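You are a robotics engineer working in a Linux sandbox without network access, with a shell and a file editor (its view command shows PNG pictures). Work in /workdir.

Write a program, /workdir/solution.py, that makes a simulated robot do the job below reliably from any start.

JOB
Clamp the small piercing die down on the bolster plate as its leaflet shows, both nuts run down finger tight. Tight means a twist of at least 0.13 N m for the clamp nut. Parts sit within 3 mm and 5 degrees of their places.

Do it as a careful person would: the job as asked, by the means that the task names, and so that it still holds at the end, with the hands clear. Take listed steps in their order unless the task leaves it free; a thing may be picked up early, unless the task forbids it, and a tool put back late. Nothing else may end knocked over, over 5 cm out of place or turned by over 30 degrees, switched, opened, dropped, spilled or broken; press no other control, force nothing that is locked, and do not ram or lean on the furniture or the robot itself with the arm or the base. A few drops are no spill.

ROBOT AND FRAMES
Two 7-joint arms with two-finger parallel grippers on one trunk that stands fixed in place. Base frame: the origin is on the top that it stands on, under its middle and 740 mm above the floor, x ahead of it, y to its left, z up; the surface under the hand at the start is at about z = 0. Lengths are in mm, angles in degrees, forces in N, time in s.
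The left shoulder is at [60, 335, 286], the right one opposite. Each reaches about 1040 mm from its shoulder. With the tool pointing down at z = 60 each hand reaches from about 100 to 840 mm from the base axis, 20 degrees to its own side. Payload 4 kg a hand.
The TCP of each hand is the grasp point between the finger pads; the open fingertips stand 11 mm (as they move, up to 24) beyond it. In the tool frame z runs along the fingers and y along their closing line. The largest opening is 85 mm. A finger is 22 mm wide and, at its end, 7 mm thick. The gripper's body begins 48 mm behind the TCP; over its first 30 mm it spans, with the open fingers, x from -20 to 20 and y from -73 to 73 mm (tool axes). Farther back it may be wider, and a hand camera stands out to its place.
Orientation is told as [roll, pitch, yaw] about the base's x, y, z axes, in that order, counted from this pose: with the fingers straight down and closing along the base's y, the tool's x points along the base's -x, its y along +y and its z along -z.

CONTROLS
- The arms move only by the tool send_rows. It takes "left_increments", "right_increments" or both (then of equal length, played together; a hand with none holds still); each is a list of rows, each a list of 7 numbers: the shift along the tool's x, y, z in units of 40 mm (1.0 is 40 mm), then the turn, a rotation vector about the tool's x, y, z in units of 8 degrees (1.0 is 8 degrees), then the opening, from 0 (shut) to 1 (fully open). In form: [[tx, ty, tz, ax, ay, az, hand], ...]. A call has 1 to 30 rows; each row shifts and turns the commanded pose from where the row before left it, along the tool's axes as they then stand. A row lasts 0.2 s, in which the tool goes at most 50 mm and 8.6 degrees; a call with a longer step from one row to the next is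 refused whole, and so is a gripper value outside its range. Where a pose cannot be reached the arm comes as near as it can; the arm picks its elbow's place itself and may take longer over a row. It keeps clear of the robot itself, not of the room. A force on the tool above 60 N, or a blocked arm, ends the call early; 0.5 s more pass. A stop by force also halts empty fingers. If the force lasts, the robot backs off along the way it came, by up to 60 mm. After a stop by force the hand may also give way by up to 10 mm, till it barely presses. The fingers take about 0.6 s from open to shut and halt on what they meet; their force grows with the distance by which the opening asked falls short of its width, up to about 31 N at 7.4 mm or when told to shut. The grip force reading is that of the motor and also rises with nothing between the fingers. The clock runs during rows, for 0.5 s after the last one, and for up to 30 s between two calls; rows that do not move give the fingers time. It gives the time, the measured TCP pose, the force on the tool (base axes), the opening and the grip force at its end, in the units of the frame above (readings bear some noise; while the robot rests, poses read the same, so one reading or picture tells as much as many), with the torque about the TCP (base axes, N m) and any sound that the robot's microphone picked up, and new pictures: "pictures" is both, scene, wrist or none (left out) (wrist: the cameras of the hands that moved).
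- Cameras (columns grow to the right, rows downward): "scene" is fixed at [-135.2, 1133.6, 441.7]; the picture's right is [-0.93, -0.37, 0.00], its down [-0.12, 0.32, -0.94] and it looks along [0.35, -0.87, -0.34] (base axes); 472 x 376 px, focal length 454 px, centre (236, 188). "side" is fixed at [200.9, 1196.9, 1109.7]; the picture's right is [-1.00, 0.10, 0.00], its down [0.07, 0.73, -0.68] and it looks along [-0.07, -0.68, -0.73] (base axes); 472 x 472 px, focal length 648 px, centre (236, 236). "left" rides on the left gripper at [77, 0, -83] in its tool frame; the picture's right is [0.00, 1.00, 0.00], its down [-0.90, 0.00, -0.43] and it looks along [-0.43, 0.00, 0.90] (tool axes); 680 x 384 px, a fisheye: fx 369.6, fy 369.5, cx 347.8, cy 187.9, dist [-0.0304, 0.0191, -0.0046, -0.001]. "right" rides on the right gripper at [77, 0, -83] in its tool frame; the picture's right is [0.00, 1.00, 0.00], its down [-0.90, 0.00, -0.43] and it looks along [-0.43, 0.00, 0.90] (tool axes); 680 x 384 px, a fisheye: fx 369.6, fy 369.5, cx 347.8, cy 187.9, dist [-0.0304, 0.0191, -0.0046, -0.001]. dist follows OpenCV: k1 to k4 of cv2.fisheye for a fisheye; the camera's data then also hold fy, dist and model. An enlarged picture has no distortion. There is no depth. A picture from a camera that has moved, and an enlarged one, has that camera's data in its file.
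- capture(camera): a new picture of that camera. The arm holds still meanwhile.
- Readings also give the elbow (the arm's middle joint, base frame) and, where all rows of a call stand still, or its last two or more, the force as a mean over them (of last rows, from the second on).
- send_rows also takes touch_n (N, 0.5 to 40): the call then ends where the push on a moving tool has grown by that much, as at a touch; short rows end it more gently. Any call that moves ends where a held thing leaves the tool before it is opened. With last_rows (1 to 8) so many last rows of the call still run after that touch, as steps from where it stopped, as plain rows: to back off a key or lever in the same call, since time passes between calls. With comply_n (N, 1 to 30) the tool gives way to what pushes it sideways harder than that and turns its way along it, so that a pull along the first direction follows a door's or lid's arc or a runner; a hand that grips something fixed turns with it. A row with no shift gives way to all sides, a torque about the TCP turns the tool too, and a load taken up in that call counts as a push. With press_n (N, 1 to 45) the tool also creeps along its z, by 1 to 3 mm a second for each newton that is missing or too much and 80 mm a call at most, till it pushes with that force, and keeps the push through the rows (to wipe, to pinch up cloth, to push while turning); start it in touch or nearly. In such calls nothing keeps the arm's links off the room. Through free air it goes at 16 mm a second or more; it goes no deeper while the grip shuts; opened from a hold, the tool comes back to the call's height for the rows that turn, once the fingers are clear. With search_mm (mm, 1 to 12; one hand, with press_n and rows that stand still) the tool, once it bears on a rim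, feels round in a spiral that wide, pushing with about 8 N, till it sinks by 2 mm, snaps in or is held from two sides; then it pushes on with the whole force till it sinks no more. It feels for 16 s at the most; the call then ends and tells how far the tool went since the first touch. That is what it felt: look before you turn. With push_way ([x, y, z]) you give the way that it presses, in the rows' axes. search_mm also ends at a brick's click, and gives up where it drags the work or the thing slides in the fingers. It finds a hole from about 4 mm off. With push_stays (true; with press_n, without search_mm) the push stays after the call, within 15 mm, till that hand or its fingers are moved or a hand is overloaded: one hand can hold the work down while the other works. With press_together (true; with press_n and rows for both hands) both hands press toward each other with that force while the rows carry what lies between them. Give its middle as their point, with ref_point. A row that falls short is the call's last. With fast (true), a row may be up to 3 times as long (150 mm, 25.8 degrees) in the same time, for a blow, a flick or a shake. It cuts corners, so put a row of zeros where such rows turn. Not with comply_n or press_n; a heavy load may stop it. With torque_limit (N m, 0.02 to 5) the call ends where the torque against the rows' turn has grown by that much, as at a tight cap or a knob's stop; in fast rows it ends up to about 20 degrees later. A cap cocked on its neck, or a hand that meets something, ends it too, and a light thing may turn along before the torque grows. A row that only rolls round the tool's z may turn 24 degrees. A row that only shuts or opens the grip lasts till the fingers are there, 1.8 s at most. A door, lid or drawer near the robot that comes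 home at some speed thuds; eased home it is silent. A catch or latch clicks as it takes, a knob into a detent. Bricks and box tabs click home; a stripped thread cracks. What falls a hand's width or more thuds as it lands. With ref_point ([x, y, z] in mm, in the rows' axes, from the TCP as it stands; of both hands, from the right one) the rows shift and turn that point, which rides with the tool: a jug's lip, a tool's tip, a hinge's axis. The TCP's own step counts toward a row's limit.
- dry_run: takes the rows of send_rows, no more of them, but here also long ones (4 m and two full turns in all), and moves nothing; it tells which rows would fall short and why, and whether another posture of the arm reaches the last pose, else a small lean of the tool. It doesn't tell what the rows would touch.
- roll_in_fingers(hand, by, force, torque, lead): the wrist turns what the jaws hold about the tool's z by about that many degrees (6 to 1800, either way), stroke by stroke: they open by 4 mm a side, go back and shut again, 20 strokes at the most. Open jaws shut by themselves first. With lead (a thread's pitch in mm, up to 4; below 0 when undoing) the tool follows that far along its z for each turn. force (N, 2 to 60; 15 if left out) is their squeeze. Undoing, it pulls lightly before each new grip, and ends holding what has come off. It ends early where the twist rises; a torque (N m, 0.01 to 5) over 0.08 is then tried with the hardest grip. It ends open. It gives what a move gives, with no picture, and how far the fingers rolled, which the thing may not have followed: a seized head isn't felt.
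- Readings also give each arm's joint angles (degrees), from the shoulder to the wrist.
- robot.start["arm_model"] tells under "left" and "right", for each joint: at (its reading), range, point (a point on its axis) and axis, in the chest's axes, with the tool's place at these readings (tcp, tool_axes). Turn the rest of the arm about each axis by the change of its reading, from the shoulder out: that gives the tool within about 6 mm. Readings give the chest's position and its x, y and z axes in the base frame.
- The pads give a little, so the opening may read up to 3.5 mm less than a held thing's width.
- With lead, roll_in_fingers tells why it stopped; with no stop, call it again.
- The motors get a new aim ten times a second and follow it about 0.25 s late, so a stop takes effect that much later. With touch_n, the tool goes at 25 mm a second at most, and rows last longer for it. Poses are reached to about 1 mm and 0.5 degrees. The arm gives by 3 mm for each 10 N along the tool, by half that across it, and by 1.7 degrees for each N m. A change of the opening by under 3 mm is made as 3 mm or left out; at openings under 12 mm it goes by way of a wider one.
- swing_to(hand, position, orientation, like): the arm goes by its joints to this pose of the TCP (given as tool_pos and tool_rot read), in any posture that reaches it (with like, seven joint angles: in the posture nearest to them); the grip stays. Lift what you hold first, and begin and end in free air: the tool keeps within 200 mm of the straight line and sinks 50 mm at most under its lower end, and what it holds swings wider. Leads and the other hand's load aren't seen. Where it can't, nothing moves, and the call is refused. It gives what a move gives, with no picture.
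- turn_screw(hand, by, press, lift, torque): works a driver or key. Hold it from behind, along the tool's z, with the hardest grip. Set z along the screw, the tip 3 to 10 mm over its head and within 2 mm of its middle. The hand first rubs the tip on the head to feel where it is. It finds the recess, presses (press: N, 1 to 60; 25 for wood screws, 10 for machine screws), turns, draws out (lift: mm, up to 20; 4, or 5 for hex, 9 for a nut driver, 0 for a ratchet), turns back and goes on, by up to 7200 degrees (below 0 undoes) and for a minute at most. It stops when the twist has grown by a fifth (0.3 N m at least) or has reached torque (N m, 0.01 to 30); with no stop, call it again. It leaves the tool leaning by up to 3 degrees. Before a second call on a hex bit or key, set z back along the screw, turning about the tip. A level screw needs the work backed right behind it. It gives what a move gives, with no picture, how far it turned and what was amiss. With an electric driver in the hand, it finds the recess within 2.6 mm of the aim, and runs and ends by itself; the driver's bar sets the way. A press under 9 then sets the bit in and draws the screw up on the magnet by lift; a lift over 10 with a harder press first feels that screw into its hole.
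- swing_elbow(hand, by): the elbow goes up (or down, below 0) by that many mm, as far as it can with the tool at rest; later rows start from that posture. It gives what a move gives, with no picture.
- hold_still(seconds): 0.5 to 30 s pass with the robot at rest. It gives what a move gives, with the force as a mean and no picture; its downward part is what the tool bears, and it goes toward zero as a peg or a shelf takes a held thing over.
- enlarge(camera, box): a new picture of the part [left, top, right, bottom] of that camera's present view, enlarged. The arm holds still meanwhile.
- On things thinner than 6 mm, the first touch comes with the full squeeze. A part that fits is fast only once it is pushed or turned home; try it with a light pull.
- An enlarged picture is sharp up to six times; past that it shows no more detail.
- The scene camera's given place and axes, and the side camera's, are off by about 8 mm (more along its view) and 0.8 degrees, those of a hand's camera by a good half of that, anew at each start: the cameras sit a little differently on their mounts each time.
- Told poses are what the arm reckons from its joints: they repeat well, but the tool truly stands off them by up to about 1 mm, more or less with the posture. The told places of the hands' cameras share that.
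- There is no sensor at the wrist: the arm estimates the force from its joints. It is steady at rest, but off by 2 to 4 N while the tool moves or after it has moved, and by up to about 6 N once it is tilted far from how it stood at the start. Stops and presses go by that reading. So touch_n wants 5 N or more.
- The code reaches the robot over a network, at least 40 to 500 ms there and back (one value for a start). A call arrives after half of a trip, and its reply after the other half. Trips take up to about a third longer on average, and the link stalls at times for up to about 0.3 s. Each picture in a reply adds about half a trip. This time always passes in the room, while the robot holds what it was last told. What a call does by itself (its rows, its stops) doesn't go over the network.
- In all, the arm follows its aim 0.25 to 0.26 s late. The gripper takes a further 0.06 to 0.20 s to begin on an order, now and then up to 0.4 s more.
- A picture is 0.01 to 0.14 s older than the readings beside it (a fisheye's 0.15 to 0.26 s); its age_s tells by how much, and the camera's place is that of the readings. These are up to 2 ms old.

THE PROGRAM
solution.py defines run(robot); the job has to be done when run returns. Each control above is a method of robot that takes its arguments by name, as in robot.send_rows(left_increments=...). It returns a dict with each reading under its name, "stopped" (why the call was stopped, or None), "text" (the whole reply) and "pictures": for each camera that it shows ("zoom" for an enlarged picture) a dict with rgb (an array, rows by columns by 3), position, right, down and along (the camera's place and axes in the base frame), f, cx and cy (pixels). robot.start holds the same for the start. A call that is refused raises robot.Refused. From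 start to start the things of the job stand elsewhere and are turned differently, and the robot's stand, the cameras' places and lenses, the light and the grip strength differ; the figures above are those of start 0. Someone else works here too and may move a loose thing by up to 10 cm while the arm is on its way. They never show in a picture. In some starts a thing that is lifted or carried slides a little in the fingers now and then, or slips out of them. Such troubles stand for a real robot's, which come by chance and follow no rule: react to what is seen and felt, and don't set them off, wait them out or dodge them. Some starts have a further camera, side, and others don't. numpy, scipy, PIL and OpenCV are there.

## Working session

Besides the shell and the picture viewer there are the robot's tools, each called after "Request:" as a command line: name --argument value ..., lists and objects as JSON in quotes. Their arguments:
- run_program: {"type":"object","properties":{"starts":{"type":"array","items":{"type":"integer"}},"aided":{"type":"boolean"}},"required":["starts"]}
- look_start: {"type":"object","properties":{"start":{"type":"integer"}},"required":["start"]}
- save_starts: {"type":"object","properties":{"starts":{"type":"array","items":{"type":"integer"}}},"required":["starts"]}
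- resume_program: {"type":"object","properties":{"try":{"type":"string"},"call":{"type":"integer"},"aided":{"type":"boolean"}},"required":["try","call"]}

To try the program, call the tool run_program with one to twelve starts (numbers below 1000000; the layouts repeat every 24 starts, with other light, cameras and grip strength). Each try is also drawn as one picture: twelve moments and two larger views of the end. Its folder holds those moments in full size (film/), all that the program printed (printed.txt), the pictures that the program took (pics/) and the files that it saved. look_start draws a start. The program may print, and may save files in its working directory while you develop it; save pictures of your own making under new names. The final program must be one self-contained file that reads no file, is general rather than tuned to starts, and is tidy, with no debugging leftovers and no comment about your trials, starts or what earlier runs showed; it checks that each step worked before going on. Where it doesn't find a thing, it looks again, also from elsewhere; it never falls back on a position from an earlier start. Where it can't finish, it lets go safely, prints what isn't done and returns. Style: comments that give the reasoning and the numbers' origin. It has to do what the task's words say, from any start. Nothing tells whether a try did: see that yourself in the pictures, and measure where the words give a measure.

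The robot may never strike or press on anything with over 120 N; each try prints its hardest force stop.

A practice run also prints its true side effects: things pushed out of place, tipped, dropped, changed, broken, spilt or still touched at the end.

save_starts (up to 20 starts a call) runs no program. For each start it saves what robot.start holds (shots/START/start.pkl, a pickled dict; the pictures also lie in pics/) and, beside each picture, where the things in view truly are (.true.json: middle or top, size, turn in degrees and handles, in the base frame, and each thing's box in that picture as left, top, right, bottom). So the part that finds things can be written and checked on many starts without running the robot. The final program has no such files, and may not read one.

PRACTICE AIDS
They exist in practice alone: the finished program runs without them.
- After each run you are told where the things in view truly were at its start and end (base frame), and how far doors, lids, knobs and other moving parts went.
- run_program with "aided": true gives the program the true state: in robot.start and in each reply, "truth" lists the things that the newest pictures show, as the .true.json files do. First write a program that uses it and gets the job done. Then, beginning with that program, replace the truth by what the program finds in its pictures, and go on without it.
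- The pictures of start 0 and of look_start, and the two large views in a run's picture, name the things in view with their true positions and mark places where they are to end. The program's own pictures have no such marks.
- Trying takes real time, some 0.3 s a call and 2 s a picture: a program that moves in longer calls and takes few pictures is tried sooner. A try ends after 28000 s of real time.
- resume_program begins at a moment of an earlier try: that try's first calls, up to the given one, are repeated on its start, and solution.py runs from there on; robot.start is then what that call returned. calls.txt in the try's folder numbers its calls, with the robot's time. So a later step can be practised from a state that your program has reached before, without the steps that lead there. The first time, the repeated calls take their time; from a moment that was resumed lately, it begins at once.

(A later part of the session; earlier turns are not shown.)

```bash
cd /workdir && cat src/g_job.py
```

```text
# ---------------------------------------------------------------- the job

# Hand places (x, y, yaw) from which every spot of the bench is seen from two sides.
SURVEY = {"left": [(420, 520, -130), (190, 560, -120), (280, 240, -190)],
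          "right": [(230, -30, -150), (420, -70, -170), (340, 170, -110)]}
# The leaflet's steps: each part with its seat on the bolster and the top of the posts that it goes
# over.  A strap has its bend over the middle of the heel block and its open end on the die's shoe.
STEPS = ([(RISER, flat(side * DOWEL_X, 0, PLATE_TOP, 90), DOWEL_TOP) for side in (1, -1)]
         + [(DIE, flat(0, 0, RISER_TOP), DOWEL_TOP)]
         + [(HEEL, flat(side * RING_X, 0, PLATE_TOP), PLATE_TOP) for side in (1, -1)]
         + [(STRAP, flat(yaw=yaw) @ flat(RING_X - 38, 0, SHOE_TOP), STUD_TOP) for yaw in (0, 180)]
         + [(WASHER, flat(side * STUD_X, 0, STRAP_TOP), STUD_TOP) for side in (1, -1)]
         + [(NUT, flat(side * STUD_X, 0, WASHER_TOP), STUD_TOP) for side in (1, -1)])
HOVER = 14.0                           # a part is checked this far above what it will meet
DOWN_WITHIN = 2.5                      # the arm and the pictures tell a height to about 1 mm each
TWIST = 0.28                           # N m: twice what is asked, since the wrist only estimates it
SEEN, PLAINLY_SEEN = 0.5, 0.7          # share of its outline that a part shows when it is there
OFF_SEAT, OFF_ANGLE = 2.0, 3.5         # of the 3 mm and 5 degrees allowed, leaving room for error


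def nearly_at(thing, target):
    """Whether a thing stands so near a target, or on its thread over it, that it need not be lifted."""
    error = inv(target) @ thing.place
    return (apart(thing.place, target) < 12 and abs(yaw_of(error)) < 20 and tilt_of(error) < 5
            and error[2, 3] < DOWN_WITHIN + (thing.shape is NUT) * (ON_PILOT - WASHER_TOP))


class Job:
    def __init__(self, robot):
        self.robot = robot
        self.arms = [Arm(robot, "left"), Arm(robot, "right")]
        self.bench = Bench()
        self.planner = Planner(self.bench, self.arms)
        self.thing = None                # the part that is being worked on

    # ------------------------------------------------------------ getting about

    def travel(self, arm, goal):
        """Go to a pose at the carrying height or above, with the other arm parked."""
        if self.planner.active is not arm:
            self.park()
        self.planner.active = arm
        for step in self.planner.route(arm, goal):
            arm.swing(step)
        if not arm.load and abs(arm.width - arm.opening) > 2:
            arm.set_opening(arm.opening)

    def park(self):
        arm = self.planner.active
        if arm:
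            self.travel(arm, PARK[arm.name])

    def try_travel(self, arm, goal):
        """Travel to a pose that can be done without; whether there was a way."""
        try:
            self.planner.route(arm, goal)
        except Trouble:
            return False
        self.travel(arm, goal)
        return True

    def rise(self, arm):
        """Straight up, till hand and load are at the carrying height."""
        lowest = apply(arm.aim, (0, 0, tip_reach(arm.width)))[2] - 11 * abs(arm.aim[2, 0])
        if arm.load:
            lowest = min(lowest, apply(arm.aim @ arm.load.held, arm.load.shape.corners)[:, 2].min())
        stopped = lowest < CARRY - 1 and arm.move(raised(arm.aim, CARRY - lowest), stride=18.0)
        if stopped:
            raise Trouble(f"the {arm.name} arm stopped as it rose: {stopped}")

    def let_go(self, arm):
        arm.load = None
        arm.set_opening(arm.width + PLAY)
        self.rise(arm)

    # ------------------------------------------------------------ finding things

    def survey(self, arm, turned=0):
        arm.opening = FULL_OPENING
        return [arm.look() for x, y, yaw in SURVEY[arm.name]
                if self.try_travel(arm, tool_pose((x, y, OVER_ALL), yaw + turned))]

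    def seek(self, shape, find, shots):
        """The pose that `find` makes out in wide views; while there is none, views from other sides are added."""
        turns = [50, -50, 100]
        while (place := find(shots)) is None:
            if not turns:
                raise Trouble(f"the {shape.name} is not to be seen")
            shots += self.survey(self.planner.active or self.arms[0], turns.pop(0))
        return place

    def measure_camera(self, arm):
        """Four views of the bolster, a quarter turn apart and from two heights."""
        plate = self.bench.bolster.place
        outward = arm.easy_yaw(plate[:2, 3])
        for side in (1, -1):
            shots = []
            for along, height, yaw in ((-40, 240, -135), (40, 150, -45), (-40, 150, 45), (40, 240, 135)):
                self.travel(arm, tool_pose(apply(plate, (side * along, 0, height)), outward + side * yaw))
                shots.append(arm.look(apply(plate, (side * along / 2, 0, 40)), 130))
            mount, plate, share = calibrate(shots, plate)
            note('calibrate', arm.name, six(inv(CAMERA) @ mount), six(plate), share)
            if share > 0.65:
                arm.mount, self.bench.bolster.place = mount, plate
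                return
        raise Trouble(f"the {arm.name} camera's views of the bolster do not agree")

    def get_bearings(self):
        """Find the bolster, measure both cameras against it, and map the bench."""
        bench, shots = self.bench, []
        for arm in self.arms:
            arm.swing(tool_pose((*arm.aim[:2, 3], OVER_ALL), arm.easy_yaw(arm.aim[:2, 3])))
        self.arms[1].swing(PARK["right"])
        for arm in self.arms:
            own = self.survey(arm)
            bench.bolster = bench.bolster or Thing(BOLSTER, self.seek(BOLSTER, find_bolster, own))
            self.measure_camera(arm)
            for shot in own:
                shot.mount = arm.mount
            shots += own
        bench.leaflet = self.seek(LEAFLET, find_leaflet, shots)
        bench.others = [Thing(BLANK, place) for _, place in sightings(shots, BLANK)
                        if not bench.bolster.covers(place[:3, 3], 60) and not bench.taken(place)][:1]
        note('leaflet', bench.leaflet[:2, 3], float(yaw_of(bench.leaflet)), [thing.place[:2, 3] for thing in bench.others])
        self.take_stock(shots, 1.35)

    def take_stock(self, shots, least):
        """Note the missing parts that wide views show, and have a close look at the doubtful ones."""
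        self.bench.take_stock(shots, least)
        for thing in list(self.bench.loose):
            if thing.doubtful:
                self.look_up(thing)

    def restock(self):
        """Look round, from ever new sides and with ever less doubt; whether no part is missing."""
        shots = []
        for turned, least in ((0, 1.35), (50, 1.2), (-50, 1.0), (100, 0.9)):
            for arm in self.planner.arms_in_turn():
                if self.bench.missing():
                    shots = shots[-3:] + self.survey(arm, turned)
                    self.take_stock(shots, least)
        return not self.bench.missing()

    def go_to_see(self, thing):
        """Take a hand to where its camera has a good view of a thing; returns that arm, or None."""
        return next((arm for arm, view in self.planner.views_of(thing) if self.try_travel(arm, view)), None)

    def look_up(self, thing):
        """Go to where a thing should be and look; if it is not there, it counts as missing."""
        if thing.doubtful:
            thing.place = flat(*thing.place[:2, 3], np.mean(self.bench.floors(thing)), yaw_of(thing.place))
        arm = self.go_to_see(thing)
        if not (arm and self.spot(arm, thing)):
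            self.bench.lose(thing)

    def close_look(self, arm, thing, margin):
        shot = arm.look(apply(thing.place, thing.shape.middle), thing.shape.radius + margin)
        return shot.behind(self.bench.screens(without=thing))

    def spot(self, arm, thing):
        """Look closely for a thing where it was last seen, standing or on its side; whether it is there."""
        part, spot = thing.shape.part, thing.place[:2, 3]
        # What falls from the hand bounces by up to about 40 mm.
        reach, floors = (45, self.bench.floors(thing)) if thing.doubtful else (24, [thing.place[2, 3]])
        shots, fits = [self.close_look(arm, thing, reach + 6)], {}
        note('shot', 'spot', shots[0], part, thing.place)
        for shape in (part, FALLEN[part]) if part in FALLEN else (part,):
            finds = [find for floor in floors for find in
                     search(shots[0], shape, spot - reach, spot + reach, WIDE_SEARCH[shape][0] / 2, floor, 3)]
            tried = [best_fit(shots, shape, place) for score, place in sorted(finds, key=lambda find: -find[0])[:6]
                     if not self.bench.taken(place, without=thing)
                     and (score > 0.85 or score > 0.35 and right_colour(shots[0], shape, place))]
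            note('spot', shape.name, shape is not part, floors, sorted([round(find[0], 2) for find in finds])[::-1][:4], [round(fit[1], 2) for fit in tried])
            if tried:
                fits[shape] = max(tried, key=lambda fit: fit[1])
        if not fits:
            return False
        best, share = max(fits.values(), key=lambda fit: fit[1])
        if thing.doubtful or share < PLAINLY_SEEN:
            # It may lie higher, lower or aslant.  A second view from another side settles that.
            thing.place = best
            view = raised(arm.aim, 20)
            for yaw in (70, -70, 35, -35):
                if self.try_travel(arm, flat(*best[:2, 3], 0, yaw) @ flat(*-spot) @ view):
                    shots.append(self.close_look(arm, thing, 30))
                    note('shot', 'spot2', shots[1], part, thing.place)
                    break
            fits = {shape: self.fit_freely(shots, Thing(shape, place)) for shape, (place, _) in fits.items()}
        shape = max(fits, key=lambda shape: fits[shape][1] + 0.05 * (shape is thing.shape))
        place, share = fits[shape]
        # The edges of a known thing can pass for a part that is sunk into it.
        if share < SEEN or self.bench.taken(place, without=thing):
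            return False
        thing.seen_at(place, shape)
        return True

    def fit_freely(self, shots, guess):
        """Pose and share for a thing at any height and tilt, starting from a fit to the first shot."""
        shape, ground = guess.shape, self.bench.ground
        ray = apply(guess.place, (0, 0, shape.level)) - shots[0].camera[:3, 3]

        def fit_at(rise, spread):
            return best_fit(shots, shape, pose(ray * rise / ray[2]) @ guess.place, spread, (6, 4) + NARROWING)

        free, share = max((fit_at(rise, ANYHOW) for rise in (0, 6, -6, 12, -12)), key=lambda fit: fit[1])
        x, y, z = apply(free, shape.middle) - shape.middle
        # More unknowns always fit a little better, so they have to earn their place.
        fits = [(0.15, free, share),
                (0.07, *refine(shots, shape, flat(x, y, max(z, ground(free[:3, 3])), yaw_of(free)), AT_ANY_HEIGHT))]
        for floor in self.bench.floors(guess):
            fits.append((0, *fit_at(floor - guess.place[2, 3], ON_TABLE)))
            if abs(floor - z) < 6:
                fits.append((0, *refine(shots, shape, flat(x, y, floor, yaw_of(free)), ON_TABLE)))
        note(' two views', shape is not shape.part, [round(fit[2], 2) for fit in fits], six(free))
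        fits = [(handicap, place, share) for handicap, place, share in fits
                if apply(place, shape.middle)[2] - shape.height / 2 > ground(place[:3, 3]) - 1.5]
        _, place, share = max(fits, key=lambda fit: fit[2] - fit[0], default=(0, guess.place, 0.0))
        # The arm misjudges its own place by about a millimetre, and differently for each shot.
        singly = [refine([shot], shape, place, (1, 1, 0.01, 0.01, 0.01, 0.01), NARROWING[2:])[1] for shot in shots]
        return place, max(share, np.mean(singly))

    # ------------------------------------------------------------ handling

    def take_hold(self, arm, thing, grip):
        """Grip a thing that the hand stands over."""
        shape, goal = thing.shape, thing.place @ grip.pose
        near = goal @ flat(z=-max(APPROACH, shape.height - shape.tip + 10))
        path = arm.steps(arm.aim, near, 20.0) + [near]
        with self.planner.trying(arm, goal):
            if not arm.can_follow(path + [goal]):
                raise Trouble(f"the {arm.name} arm cannot get at the {shape.name} that way")
            stopped = arm.play(path)
            if not stopped:
                arm.home_in(near)
                stopped = arm.lower(goal)
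            note(' down', stopped, six(inv(goal) @ arm.tool), arm.reading('force'))
            if stopped and arm.tool[2, 3] > goal[2, 3] + 1.5:
                raise Trouble(f"the fingers met something on their way to the {shape.name}")
        arm.home_in(goal)
        arm.set_opening(0)
        note(' grip', arm.width, grip.width, six(inv(goal) @ arm.tool), arm.reading('force'))
        if not grip.width - 4.5 < arm.width < grip.opening - PLAY + 1.5:
            raise Trouble(f"the fingers shut to {arm.width:.0f} mm at the {shape.name}")
        # The pads have set it straight.  It has not left its place yet, so its height is
        # known, and one picture shows how it sits in the hand.
        guess = arm.tool @ inv(grip.pose)
        guess[2, 3] = thing.place[2, 3]
        shot = arm.look(apply(guess, shape.middle), norm(shape.size) / 2 + 6)
        shot = shot.behind(self.bench.screens(without=thing))
        spread = (1.5, 1.5, 1.0, 0.01, 0.01, 1 + abs(grip.askew) / 4 if shape.period else 0.01)
        place, share = max((refine([shot], shape, guess @ flat(yaw=yaw), spread) for yaw in {0, grip.askew}),
                           key=lambda fit: fit[1])
        note('shot', 'held', shot, shape, guess)
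        note(' held', share, six(inv(guess) @ place))
        if share < SEEN:
            raise Trouble(f"the {shape.name} does not sit in the fingers as it should")
        arm.load = Load(thing, grip, inv(shot.tool) @ place @ grip.frame, arm.width)

    def check_hold(self, arm):
        """See anew how the load sits in the fingers, for it may have slid."""
        shape, held = arm.load.shape, arm.load.held
        shot = arm.look(apply(arm.tool @ held, shape.middle), norm(shape.size) / 2 + 10)
        fits = []
        for slide in np.arange(0, max(13, shape.height), 3):       # as far as the pads can keep hold of it
            # Between flat pads it can shift along the tool's x and z and turn about its y.
            slid = inv(shot.tool) @ raised(shot.tool @ held, -slide)
            pivot = pose(apply(slid, shape.middle))
            x, share = align([shot], shape,
                             lambda x, shot: (shot.tool @ pivot @ nudge(x) @ inv(pivot) @ slid, shot.camera),
                             (1.5, 0.6, 2, 0.3, 2, 0.3), NARROWING)
            fits.append((share - 0.05 * (slide > 0), pivot @ nudge(x) @ inv(pivot) @ slid))
        share, seen = max(fits, key=lambda fit: fit[0])
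        note(' in hand', [round(fit[0], 2) for fit in fits], six(inv(held) @ seen), arm.width)
        note('shot', 'hold', shot, shape, shot.tool @ held)
        if share > SEEN:
            arm.load.held = seen

    def plate_shift(self, arm, point):
        """How the bolster round a point seems to be displaced in the arm's present posture.

        The arm misjudges its own place by a millimetre or two, differently in each posture.
        Load and bolster seen from one and the same place share that error, so it drops out.
        """
        plate = self.bench.bolster.place
        shot = arm.look(point, 110).behind(self.bench.screens(without=arm.load and arm.load.thing))
        if arm.load:
            shot = shot.behind(moved_solids(arm.tool @ arm.load.held, arm.load.shape.solids))
        seen, share = refine([shot], BOLSTER, plate, (1.5, 1.5, 1.0, 0.15, 0.15, 0.3), (4, 3, 2, 1.2, 0.8))
        note(' plate', share, apply(seen @ inv(plate), point) - point, turn_vector(seen @ inv(plate)))
        note('shot', 'plate', shot, BOLSTER, plate)
        return seen @ inv(plate) if share > SEEN else np.eye(4)

    def put(self, arm, place, posts=0.0, short=0.0):
        """Set the load down at a place, or `short` above it, over posts that rise so high from there.

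        The thing is then noted at that place as the arm reckons it in its present posture.
        """
        load = arm.load
        target = place = place @ flat(yaw=yaw_of(load.grip.pose @ load.held) if load.grip.askew else 0)

        def tool_for(height):
            return raised(target, height) @ inv(load.held)

        def gap():
            return (apply(arm.tool @ load.held, load.shape.middle) - apply(target, load.shape.middle))[2] - short

        hover = max(posts, short) + HOVER
        self.rise(arm)
        self.travel(arm, tool_for(CARRY - apply(place, load.shape.corners)[:, 2].min()))
        for _ in range(3):
            arm.move(tool_for(hover), stride=15.0)
            self.check_hold(arm)
            if self.bench.bolster.covers(place[:3, 3]):
                target = self.plate_shift(arm, place[:3, 3]) @ place
            arm.home_in(tool_for(hover))
            arm.lower(tool_for(short if load.grip.drop else short - 3))
            note(' put', bool(arm.reply['stopped']), gap(), six(inv(target) @ arm.tool @ load.held), arm.reading('force'))
            if gap() > DOWN_WITHIN:
                self.check_hold(arm)
            if gap() > DOWN_WITHIN and posts:
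                if gap() + short > posts - 5:
                    arm.feel_for_hole()
                else:
                    # On the posts, but binding: firmer, and giving way to them.
                    arm.lower(tool_for(short - 3), 2.5 * TOUCH, comply_n=4.0)
                note(' pushed', arm.reply['stopped'], gap(), arm.reading('force'))
            if gap() < DOWN_WITHIN:
                arm.move(arm.tool)       # take the push off
                if not posts:            # and, where nothing guides the part, the drift on the way down
                    arm.home_in(tool_for(short + gap()))
                note(' set', six(inv(target) @ arm.tool @ load.held))
                load.thing.shape, load.thing.place = load.shape, target
                return
        raise Trouble(f"the {load.shape.name} stops {gap():.0f} mm above its place")

    def slide(self, arm, place):
        """Shift the load to a place near by without lifting it, for something may lie on it."""
        target = arm.load.thing.place = self.plate_shift(arm, place[:3, 3]) @ place
        goal = target @ inv(arm.load.held)
        arm.lower(raised(goal, arm.tool[2, 3] - goal[2, 3]))
        note(' slid', arm.reply['stopped'], six(inv(target) @ arm.tool @ arm.load.held))

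    def set_aside(self, arm):
        """Set the load down at a free spot."""
        self.rise(arm)
        thing, grip = arm.load.thing, arm.load.grip
        spheres = np.vstack([self.bench.spheres(without=thing), self.planner.parked_other(arm)])
        for place in itertools.chain(*self.planner.free_spots(thing)):
            if self.planner.effort(arm, grip.release(place), grip, spheres) < 3:
                self.put(arm, place, short=grip.drop)
                return
        raise Trouble(f"there is no free spot for the {thing.shape.name}")

    def off_seat(self, arm, thing):
        """What a picture shows to be amiss with a part that should be at its place, or None."""
        shot = self.close_look(arm, thing, 15)
        seat = self.plate_shift(arm, thing.place[:3, 3]) @ thing.place
        place, share = refine([shot], thing.shape, seat, ON_TABLE)
        angle = abs(yaw_of(inv(seat) @ place)) if thing.shape.period else 0
        note(' check', thing.shape.name, share, six(inv(seat) @ place))
        note('shot', 'check', shot, thing.shape, seat)
        if share < SEEN:
            return f"the {thing.shape.name} is not seen at its place"
        if apart(place, seat) > OFF_SEAT or angle > OFF_ANGLE:
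            return f"the {thing.shape.name} is {apart(place, seat):.1f} mm and {angle:.0f} degrees off"
        return None

    # ------------------------------------------------------------ nuts

    def see_nut(self, arm, seat):
        """The pose of a nut that is somewhere on its stud."""
        shot = arm.look(apply(seat, (0, 0, 16)), 28).behind(self.bench.screens(without=self.thing))
        fits = [refine([shot], NUT, seat @ flat(0, 0, z, yaw), (0.4, 0.4, 2, 0.01, 0.01, 8))
                for z in range(0, 16, 3) for yaw in (0, 20, 40)]
        place, share = max(fits, key=lambda fit: fit[1])
        note(' nut', share, six(inv(seat) @ place))
        note('shot', 'nut', shot, NUT, seat)
        if share < SEEN:
            raise Trouble("the clamp nut is not seen on its stud")
        return flat(*seat[:2, 3], max(place[2, 3], seat[2, 3]), yaw_of(place))

    def roll(self, arm, by):
        """Turn the nut (clockwise from above if positive); whether the twist asked was reached."""
        arm.load = None
        lead = PITCH if by > 0 else -PITCH
        stopped = arm.act(self.robot.roll_in_fingers, hand=arm.name, by=by, lead=lead, torque=TWIST)
        arm.opening = arm.width
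        note(' roll', by, arm.reply.get('fingers rolled'), arm.reply['stopped'], arm.tool[:3, 3], arm.width, arm.reading('force'))
        return "rose to the torque" in (stopped or "")

    def run_down(self, arm, seat):
        """Turn a nut that is held on the end of its stud till it is tight on the washer."""
        tight = self.roll(arm, 360)      # the first turn, while it is still held square
        for _ in range(10):
            nut = self.see_nut(arm, seat)
            gap = nut[2, 3] - seat[2, 3]
            if tight and gap > 2.5:
                # Stiff before it is down: it is crossed on the thread, so back off and start anew.
                self.roll(arm, -360)
                arm.set_opening(NUT.size[1] + PLAY)
                tight = False
                continue
            # The fingers go on the stud's axis, square to the flats and clear of the washer.
            grips = [nut @ Grip(NUT, direction, NUT.size[1], tip=4.5).pose for direction in range(30, 390, 60)]
            goal = min(grips, key=lambda goal: norm(turn_vector(inv(arm.aim) @ goal)))
            arm.lower(goal)
            arm.home_in(goal)
            # A nut that was tight and does not budge at a second try is done.
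            was_tight, tight = tight, self.roll(arm, int(min(1800, 360 * gap / PITCH + 360)))
            if was_tight and tight:
                return
        raise Trouble("the clamp nut does not run down")

    # ------------------------------------------------------------ the steps of the leaflet

    def choose(self, part, seat):
        """The thing, arm, grip and target of the next move, and whether that target is the seat."""
        things = sorted((thing for thing in self.bench.loose if thing.shape.part is part),
                        key=lambda thing: apart(thing.place, seat))
        # One that lies on the bolster is in the way, so it goes first; next comes one that has fallen over.
        things = ([thing for thing in things if self.bench.bolster.covers(thing.place[:3, 3])][:1]
                  or [thing for thing in things if thing.shape is not part][:1] or things)
        standing = things[0].shape is part
        if standing:
            targets, leans = alike(part, seat), UPRIGHT if part is NUT else LEANS
            targets = [target for target in targets if nearly_at(things[0], target)] or targets
        else:
            targets, leans = sum(self.planner.free_spots(things[0])[:4], []), RIGHTING
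        # The leaflet is a loose card, so a part that has rolled against it can still be reached.
        for brush, planner in itertools.product((0, 12), (self.planner.transfer, self.planner.by_way_of_bench)):
            self.bench.brush = brush
            plans = [(*planner(thing, targets, leans), thing) for thing in things]
            _, arm, grip, target, thing = min(plans, key=lambda plan: plan[0])
            if arm:
                note('PLAN', part.name, arm.name, planner.__name__, brush, _, grip.width, tilt_of(grip.pose), grip.askew, grip.drop, thing.place[:3, 3], target[:3, 3])
                return thing, arm, grip, target, standing and planner == self.planner.transfer
        for thing in things:
            thing.doubtful = True        # perhaps it does not lie as it seemed to
            self.bench.lose(thing)
        raise Trouble(f"neither arm can get at the {part.name}")

    def move_part(self, number):
        """Take the part of a step to its seat, or else to a spot where it can be gripped better."""
        part, seat, posts = STEPS[number]
        seat, seen_by = self.bench.bolster.place @ seat, {}
        # A close look may change the plan; the arm that takes a thing must be the last to have seen it.
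        for _ in range(6):
            thing, arm, grip, target, direct = self.choose(part, seat)
            self.thing, arm.opening = thing, grip.opening
            with self.planner.trying(arm, thing.place @ grip.pose):
                self.travel(arm, grip.over(thing.place))
            if seen_by.get(thing) is arm:
                break
            if not self.spot(arm, thing):
                self.bench.lose(thing)
                raise Trouble(f"the {part.name} is not where it was")
            seen_by[thing] = arm
        else:
            raise Trouble(f"no way to take the {part.name} holds good on a close look")
        self.take_hold(arm, thing, grip)
        if not direct:
            self.put(arm, target, short=grip.drop)
        elif nearly_at(thing, target):
            self.slide(arm, target)
        else:
            self.put(arm, target, max(0.0, posts - seat[2, 3]), ON_PILOT - WASHER_TOP if part is NUT else grip.drop)
        if direct and part is NUT:
            self.run_down(arm, thing.place)
        self.let_go(arm)
        if direct:
            thing.place = target
            amiss = part is not NUT and self.off_seat(arm, thing)
            if amiss:
                raise Trouble(amiss)
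            self.bench.loose.remove(thing)
            self.bench.mounted[number] = thing
        self.thing = None

    def inspect(self):
        """Look at the heel blocks and straps that no nut holds yet; any that has shifted counts as loose."""
        nuts = [thing.place for thing in self.bench.mounted.values() if thing.shape is NUT]
        for number, thing in list(self.bench.mounted.items()):
            free = thing.shape in (HEEL, STRAP) and all(apart(thing.place, nut) > STUD_X for nut in nuts)
            arm = free and self.go_to_see(thing)
            amiss = arm and self.off_seat(arm, thing)
            if amiss:
                print(f"To be set right: {amiss}.")
                self.bench.loose.append(self.bench.mounted.pop(number))
                thing.doubtful = True
                self.look_up(thing)

    def free_hand(self):
        """Set down whatever the working hand holds, and lift the hand clear."""
        arm = self.planner.active
        if arm is None:
            return
        with contextlib.suppress(Trouble):
            if arm.load:
                self.set_aside(arm)
                arm.load = None
        with contextlib.suppress(Trouble):
            if arm.load:
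                arm.lower(raised(arm.aim, -arm.aim[2, 3]))
        with contextlib.suppress(Trouble):
            self.let_go(arm)

    def to_do(self):
        return [number for number in range(len(STEPS)) if number not in self.bench.mounted]

    def mount_all(self):
        """Go through the steps in their order, taking up again whatever has gone wrong."""
        tries, shaken = collections.Counter(), False
        while self.to_do():
            number = self.to_do()[0]
            tries[number] += 1
            if tries[number] > 12:
                raise Trouble(f"the {STEPS[number][0].name} won't go on")
            try:
                if self.thing in self.bench.loose:
                    self.look_up(self.thing)
                # After a mishap, and before a nut makes things fast.
                if shaken or STEPS[number][0] is NUT:
                    self.inspect()
                if not self.restock():
                    break
                self.move_part(self.to_do()[0])
                shaken = False
            except Trouble as trouble:
                print(f"Trying again: {trouble}.")
                note('TROUBLE', trouble, self.planner.active.reply['time_s'], self.planner.active.tool[:3, 3], self.planner.active.reply['stopped'], truth(self, STEPS[number][0]))
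                self.free_hand()
                shaken = True
        if self.to_do():
            raise Trouble(f"a {self.bench.missing()[0].name} is nowhere to be seen")


def run(robot):
    job = Job(robot)
    try:
        job.get_bearings()
        job.mount_all()
    except Trouble as trouble:
        print(f"Giving up: {trouble}.")
        job.free_hand()
    with contextlib.suppress(Trouble):
        job.park()
    if job.to_do():
        print(f"Not done: {', '.join(STEPS[number][0].name for number in job.to_do())}.")
    else:
        print("The die is clamped: all parts are at their places and both nuts are tight.")
    note('END', final_truth(job))
```

```bash
cd /workdir && cat src/e_bench.py && cat dev/load.py && cat dev/t36.py
```

```text
# ---------------------------------------------------------------- the bench

BENCH = np.array([(-100.0, -360.0), (720.0, 780.0)])    # corners of the part of the bench top that is in reach
# The bolster is bolted to the bench.  Counted from its middle, there stand:
WALL_BEHIND = 385.0                    # the wall
NEXT_JOB = -400.0                      # the things of the next job, from here on to the right
NEXT_LEAFLET = (190.0, -750.0)         # and that job's leaflet
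# The robot's camera pole (foot, bracket, leaning tube) and the columns of its arms.
ROBOT_BODY = np.vstack(
    [np.c_[arc(0, 0, 40, 50, spacing=5)[:, :3], np.full(63, 3.0)], rod((0, 0, 40), (0, 0, 80), 36),
     rod((-5, 0, 100), (-180, 0, 800), 22)]
    + [rod((-120, y, 90), (65, y, 90), 11) for y in (-25, -8, 8, 25)]
    + [rod((*shoulder[:2], 0), (*shoulder[:2], 300), 49) for shoulder in SHOULDER.values()])
PARTS = {DIE: 1, WASHER: 2, HEEL: 2, RISER: 2, STRAP: 2, NUT: 2}
# Heights in the finished stack.
RISER_TOP = PLATE_TOP + RISER.height
SHOE_TOP = RISER_TOP + DIE.level
STRAP_TOP = SHOE_TOP + STRAP.height
WASHER_TOP = STRAP_TOP + WASHER.height
ON_PILOT = STUD_TOP - 10.0             # a nut drops over the stud's plain end till its foot is here
# Grid of the search in a wide view, and the least score that a true find has there.
WIDE_SEARCH = {RISER: (1.5, 0.6), DIE: (2.0, 0.45), HEEL: (1.5, 0.55), STRAP: (2.0, 0.5),
               WASHER: (1.5, 0.65), NUT: (1.0, 0.55), BOLSTER: (3.0, 0.3), BLANK: (3.0, 0.5),
               FALLEN[RISER]: (1.5, 0.55), FALLEN[HEEL]: (2.0, 0.0), FALLEN[NUT]: (1.5, 0.0)}
BY_COLOUR = (FALLEN[HEEL], FALLEN[NUT])                 # from afar, these have too faint an outline
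BEYOND_DOUBT = 1.6                     # support: a clear outline in two views, which no shadow or print gives
PATCH = 1.22                           # what a patch counts for: in two views, just short of that


def sightings(shots, shape, floor=0.0, area=BENCH):
    """Where a shape shows in wide views, the best supported place first: [(support, pose)]."""
    step, least = WIDE_SEARCH[shape]
    finds = []
    for shot in shots:
        low, high = np.maximum(shot.tool[:2, 3] - 330, area[0]), np.minimum(shot.tool[:2, 3] + 330, area[1])
        if (high < low + 20).any():
            continue
        if shape in BY_COLOUR:
            finds += [(PATCH, place) for place in patches(shot, shape, low, high, step, floor)]
        else:
            finds += [(score, place) for score, place in search(shot, shape, low, high, step, floor, 8)
                      if score > least and right_colour(shot, shape, place)]
    finds.sort(key=lambda find: -find[0])
    places = []
    for score, place in finds:
        if all(apart(place, other) > max(16, 0.8 * shape.size[1]) for _, other in places):
            # A print or a reflection does not lie at the same spot in a second view.
            again = [other_score for other_score, other in finds if apart(place, other) < 12]
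            places.append((score + 0.3 * sum(again[1:2]), place))
    return sorted(places, key=lambda find: -find[0])


def find_bolster(shots):
    """The rough pose of the bolster, or None."""
    return next((place for support, place in sightings(shots, BOLSTER) if support > 0.6), None)


def leaflet_face(place, spacing, inset=0.0):
    """The leaning face of a leaflet as touching spheres, drawn back from the front and the sides if asked."""
    half = np.array([0, LEAFLET.size[1] / 2 - inset, 0])
    points = np.vstack([np.linspace(middle - half, middle + half, int(2 * half[1] / spacing) + 1)
                        for middle in np.linspace(0, FACE_TOP, int(norm(FACE_TOP) / spacing) + 1)])
    return np.c_[apply(place @ flat(inset), points), np.full(len(points), spacing / 2)]


class Thing:
    """A shape at a pose."""

    def __init__(self, shape, place):
        self.shape, self.place = shape, place
        self.doubtful = False            # it has only shown faintly from afar, or was last seen falling

    def covers(self, point, margin=0.0):
        return (abs(apply(inv(self.place), point)[:2]) < self.shape.size[:2] / 2 + margin).all()

    def seen_at(self, place, shape):
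        """Take a new pose; of those that look alike, the one nearest to the old pose."""
        change = yaw_of(inv(self.place) @ place)
        self.shape, self.doubtful = shape, False
        self.place = place @ flat(yaw=(wrap(change, self.shape.period) if self.shape.period else 0) - change)


class Bench:
    """What is known to stand where."""

    def __init__(self):
        self.bolster = None              # a Thing
        self.leaflet = None              # its pose
        self.brush = 0.0                 # how far the hand may push it aside
        self.others = []                 # Things that are no part of the job
        self.loose, self.mounted = [], {}    # Things; the mounted ones by the number of their step
        self.mirages = []                # Things of wide views that were not there on a close look

    def things(self):
        return [self.bolster] + self.others + self.loose + list(self.mounted.values())

    def tall(self):
        """Spheres for all that rises above the carrying height."""
        spheres = [ROBOT_BODY]
        if self.bolster:
            x, y, _ = self.bolster.place[:3, 3]
            spheres += [[[x + WALL_BEHIND + 1e5, 0, 0, 1e5]], leaflet_face(flat(x, y) @ flat(*NEXT_LEAFLET), 30)]
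        if self.leaflet is not None:
            spheres.append(leaflet_face(self.leaflet, 10, self.brush))
        return np.vstack(spheres)

    def spheres(self, without=None):
        """Spheres for everything but one thing."""
        posts = [rod(*apply(self.bolster.place, [(x, y, bottom), (x, y, top + 3 - radius)]), radius)
                 for x, y, radius, bottom, top in BOLSTER.posts]
        # The next job's loose things are under 15 mm tall.
        border = self.bolster.place[1, 3] + NEXT_JOB
        next_job = [rod((150, y, 0), (600, y, 0), 15) for y in border - np.arange(0, 150, 30)]
        return np.vstack([self.tall()] + posts + next_job
                         + [thing.shape.spheres(thing.place) for thing in self.things() if thing is not without])

    def ground(self, point):
        """Height of the broad surface at a point."""
        if self.bolster.covers(point):
            return PLATE_TOP
        return REST_FLOOR if self.on_rest(point) else 0.0

    def floors(self, thing):
        """The heights at which a part may have come to lie, round about where it is thought to be."""
        floors = {0} | {round(other.place[2, 3] + top) for other in [self.bolster, *self.mounted.values()]
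                        if other.covers(thing.place[:3, 3], 25) for top in (other.shape.level, other.shape.height)}
        if thing.shape is WASHER:
            floors |= {REST_FLOOR, REST.height}
        if thing.shape is NUT and WASHER_TOP in floors:
            floors.add(ON_PILOT)
        return sorted(floors)

    def on_rest(self, point):
        return any(thing.shape is REST and thing.covers(point) for thing in self.others)

    def taken(self, place, without=None):
        """Whether something else that is known to be there fills the place of a pose."""
        point = place[:3, 3]
        x, y, _ = apply(inv(self.leaflet), point)
        return (x > 0 and abs(y) < LEAFLET.size[1] / 2) or any(
            thing is not without and thing.shape is not REST and thing.covers(point)
            and point[2] < thing.place[2, 3] + thing.shape.level - 3
            for thing in self.things())

    def screens(self, without=None):
        """The solids of everything but one thing."""
        return moved_solids(self.leaflet, LEAFLET.solids) + [
            solid for thing in self.things() if thing is not without and not thing.doubtful
            for solid in moved_solids(thing.place, thing.shape.solids)]

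    def missing(self):
        """The parts that are neither mounted nor known to lie somewhere, one entry for each."""
        return [part for part, count in PARTS.items()
                for _ in range(count - sum(thing.shape.part is part for thing in self.things()))]

    def lose(self, thing):
        """A thing is not where it was thought to be."""
        self.loose.remove(thing)
        if thing.doubtful:
            self.mirages.append(thing)

    def candidates(self, shots, shape, floors):
        """(Support, Thing) for whatever looks like the shape in wide views, lying at one of these heights."""
        corners = apply(self.bolster.place, BOLSTER.corners)[:, :2]
        on_bolster = corners.min(axis=0), corners.max(axis=0)
        on_bench = (BENCH[0, 0], self.bolster.place[1, 3] + NEXT_JOB), BENCH[1]
        found = []
        for floor in floors:
            places = sightings(shots, shape, floor, on_bolster if floor >= PLATE_TOP else on_bench)
            for support, place in [find for find in places if not self.taken(find[1])][:5]:
                place, share = (place, 0.0) if shape in BY_COLOUR else best_fit(shots, shape, place)
                vain = sum(other.shape is shape and apart(place, other.place) < 12 for other in self.mirages)
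                found.append((support + share - 0.4 * vain, Thing(shape, place)))
        return found

    def admit(self, found, least):
        """Add those of the candidates that have enough support, as long as their kind is missing."""
        for support, thing in sorted(found, key=lambda find: -find[0]):
            part = thing.shape.part
            if support > least and part in self.missing() and not any(
                    other.shape.part is part and apart(thing.place, other.place) < 0.8 * part.size[1]
                    for other in self.things()):
                thing.doubtful = support < BEYOND_DOUBT or thing.shape is not part
                self.loose.append(thing)
                note('stock', part.name, thing.shape is not part, support, thing.place[:3, 3], float(yaw_of(thing.place)))

    def take_stock(self, shots, least):
        """Add the missing parts that wide views show with at least that much support."""
        for part in dict.fromkeys(self.missing()):
            # Parts stand on the bench, and washers lie on their rest.
            found = self.candidates(shots, part, [0, REST.height] if part is WASHER else [0])
            self.admit(found, BEYOND_DOUBT)
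            if part in self.missing():
                # One that has fallen may lie on the bolster, or on its side, and half hidden.
                views = [shot.behind(self.screens()) for shot in shots]
                found += self.candidates(views, part, [PLATE_TOP, SHOE_TOP, STRAP_TOP])
                if part in FALLEN:
                    found += self.candidates(views, FALLEN[part], [0, PLATE_TOP])
                self.admit(found, least)
        # The rest shows little of itself, but it lies under the two washers.
        washers = [thing.place[:3, 3] for thing in self.loose if thing.shape is WASHER and thing.place[2, 3] > 6]
        if len(washers) == 2 and abs(norm(washers[1] - washers[0]) - RIB_SPACING) < 5:
            along = washers[1] - washers[0]
            self.others = [thing for thing in self.others if thing.shape is not REST] + [
                Thing(REST, flat(*np.mean(washers, axis=0)[:2], 0, np.degrees(np.arctan2(along[1], along[0]))))]


import pickle,glob,json,time,sys
sys.path.insert(0,"/workdir")
for f in sorted(glob.glob('/workdir/src/[a-z]_*.py')): exec(compile(open(f).read(),f,'exec'))
np.set_printoptions(precision=2,suppress=True,linewidth=200)
def overlay(shot,shape,place,im=None,col=(0,255,0),r=1):
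    if im is None: im=shot.rgb.astype(np.uint8).copy()
    e=shape.outline(apply(inv(place),shot.camera[:3,3])); P=apply(place,e[:,:3]); P=P[~hidden(P,shot.camera[:3,3],shot.screens,.6)]
    for u,v in shot.pixels(apply(inv(shot.camera),P)):
        if abs(u)<3000 and abs(v)<3000: cv2.circle(im,(int(round(u)),int(round(v))),r,col,-1)
    return im
def saved_shot(path,mount=CAMERA,width=85):
    j=json.load(open(path.replace('.png','.json'))); j['rgb']=cv2.imread(path)[...,::-1]
    R=Rotation.from_matrix(np.array([j['right'],j['down'],j['along']]).T@CAMERA[:3,:3].T).as_matrix()
    return Shot(j,pose(np.array(j['position'])-R@CAMERA[:3,3],R),mount,[box_solid(b) for b in hand_boxes(width)[:6]])
def crop(shot,im,point,r,size=500):
    c=shot.pixels(apply(inv(shot.camera),point)); h=r/shot.grain(point); k=size/(2*h)
    return cv2.warpAffine(im,np.array([[k,0,size/2-k*c[0]],[0,k,size/2-k*c[1]]]),(size,size),flags=cv2.INTER_CUBIC)
exec(open("/workdir/dev/notes.py").read())
SHAPES={s.name:s for s in (BOLSTER,RISER,DIE,HEEL,STRAP,WASHER,NUT)}
def run_shots(run,label=None,shape=None):
    """[(meta, Shot)] of a dev run."""
    d=f'/workdir/runs/{run}'; metas=pickle.load(open(d+'/shots.pkl','rb')); files=sorted(glob.glob(d+'/pics/*zoom.json')); js=[json.load(open(f)) for f in files]; out=[]; k=0
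    for m in metas:
        if (label and m['label'] not in label) or (shape and shape not in m['shape']): continue
        for f,j in zip(files,js):
            if abs(j['f']-m['f'])<0.2 and norm(np.array(j['position'])-(m['tool']@CAMERA)[:3,3])<3:
                rgb=cv2.imread(f.replace('.json','.png'))[...,::-1]
                if int(rgb[::7,::7].astype(np.int64).sum())==m['sum']:
                    s=Shot(dict(rgb=rgb,f=m['f'],cx=m['centre'][0]+.5,cy=m['centre'][1]+.5),m['tool'],m['mount'],[]); s.screens=m['screens']
                    m=dict(m,file=f.replace('.json','.png'),shape=SHAPES[m['shape']]); out.append((m,s)); break
    return out
def sheet(ims,cols,out,w=480):
    ims=[cv2.resize(i,(w,int(w*i.shape[0]/i.shape[1])),interpolation=cv2.INTER_AREA) for i in ims]; h=max(i.shape[0] for i in ims)
    S=np.zeros((h*((len(ims)-1)//cols+1),w*cols,3),np.uint8)
    for k,i in enumerate(ims): S[h*(k//cols):h*(k//cols)+i.shape[0],w*(k%cols):w*(k%cols+1)]=i
    cv2.imwrite(out,S[...,::-1])
exec(open('dev/load.py').read())
F=sorted(glob.glob('runs/041_start216/pics/*zoom.png')); S=[saved_shot(f) for f in F]; print(len(S))
g=find_bolster(S[:3]); print('guess',six(g))
for k in (3,7):
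    for guess in (g,flat(296,220,0,yaw_of(g))):
        m,p,sh=calibrate(S[k:k+4],guess); print(k,round(sh,2),six(inv(CAMERA)@m),six(p))
m,p,sh=calibrate(S[3:7],flat(296,220,0,90))
ims=[]
for s in S[3:7]:
    s.mount=m; ims.append(overlay(s,BOLSTER,p))
sheet(ims,2,'/tmp/c.png',620)
```

```bash
cd /workdir && sed -n '488,560p' runs/041_start222/calls.txt | cut -c1-220; ls runs/041_start222/pics | grep png | sed -n '1,400p' | tail -90 | tr '\n' ' '; cat runs/041_start222/printed.txt
```

```text
488 821.5 s send_rows
489 822.7 s send_rows
490 824.0 s send_rows
491 825.2 s send_rows
492 827.1 s send_rows
493 827.4 s enlarge
494 833.0 s send_rows
495 834.2 s send_rows
496 867.0 s roll_in_fingers
497 867.4 s enlarge
498 869.6 s send_rows
499 870.9 s send_rows
500 872.1 s send_rows
501 873.3 s send_rows
502 874.6 s send_rows
503 935.8 s roll_in_fingers
504 936.2 s enlarge
505 938.5 s send_rows
506 939.7 s send_rows
507 941.0 s send_rows
508 942.2 s send_rows
509 943.4 s send_rows
510 1013.1 s roll_in_fingers
511 1013.4 s enlarge
512 1015.7 s send_rows
513 1016.9 s send_rows
514 1018.2 s send_rows
515 1019.4 s send_rows
516 1020.6 s send_rows
517 1041.2 s roll_in_fingers
518 1041.5 s enlarge
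519 1078.6 s roll_in_fingers
520 1080.0 s send_rows
521 1080.3 s enlarge
522 1082.6 s send_rows
523 1083.8 s send_rows
524 1085.1 s send_rows
525 1086.3 s send_rows
526 1087.5 s send_rows
527 1117.7 s roll_in_fingers
528 1118.0 s enlarge
529 1130.9 s roll_in_fingers
530 1132.3 s send_rows
531 1132.7 s enlarge
532 1135.4 s send_rows
533 1137.0 s send_rows
534 1139.3 s swing_to
535 1139.7 s enlarge
536 1142.6 s swing_to
537 1145.1 s swing_to
538 1147.7 s swing_to
539 1148.0 s enlarge
540 1148.5 s enlarge
541 1150.9 s swing_to
542 1153.0 s swing_to
543 1155.1 s swing_to
544 1157.3 s swing_to
545 1159.5 s swing_to
546 1161.7 s swing_to
547 1162.0 s enlarge
548 1162.5 s enlarge
549 1164.8 s swing_to
550 1166.5 s swing_to
551 1168.1 s swing_to
552 1168.5 s enlarge
553 1169.0 s enlarge
554 1170.9 s swing_to
555 1172.4 s swing_to
556 1173.8 s swing_to
557 1174.1 s enlarge
558 1174.6 s enlarge
559 1176.6 s swing_to
560 1178.2 s swing_to
323_zoom.png 324_zoom.png 327_zoom.png 339_zoom.png 349_zoom.png 350_zoom.png 356_zoom.png 357_zoom.png 365_zoom.png 379_zoom.png 389_zoom.png 390_zoom.png 399_zoom.png 400_zoom.png 410_zoom.png 412_zoom.png 427_zoom.png 434_zoom.png 435_zoom.png 444_zoom.png 445_zoom.png 450_zoom.png 465_zoom.png 471_zoom.png 472_zoom.png 482_zoom.png 483_zoom.png 489_zoom.png 490_zoom.png 497_zoom.png 498_zoom.png 502_zoom.png 503_zoom.png 508_zoom.png 509_zoom.png 514_zoom.png 528_zoom.png 535_zoom.png 537_zoom.png 543_zoom.png 548_zoom.png 556_zoom.png 564_zoom.png 571_zoom.png 575_zoom.png 582_zoom.png 585_zoom.png 590_zoom.png 594_zoom.png 595_zoom.png 602_zoom.png 603_zoom.png 607_zoom.png 608_zoom.png 612_zoom.png 613_zoom.png 620_zoom.png 624_zoom.png 630_zoom.png 643_zoom.png 646_zoom.png 650_zoom.png 654_zoom.png 657_zoom.png 661_zoom.png 666_zoom.png 670_zoom.png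 681_zoom.png 685_zoom.png 690_zoom.png 695_zoom.png 699_zoom.png 707_zoom.png 711_zoom.png 716_zoom.png 722_zoom.png 733_zoom.png 736_zoom.png 740_zoom.png 745_zoom.png 749_zoom.png 752_zoom.png 755_zoom.png 759_zoom.png 764_zoom.png 768_zoom.png 779_zoom.png 784_zoom.png 789_zoom.png 795_zoom.png Trying again: the clamp nut is not seen on its stud.
Giving up: a clamp nut is nowhere to be seen.
Not done: clamp nut, clamp nut.
```

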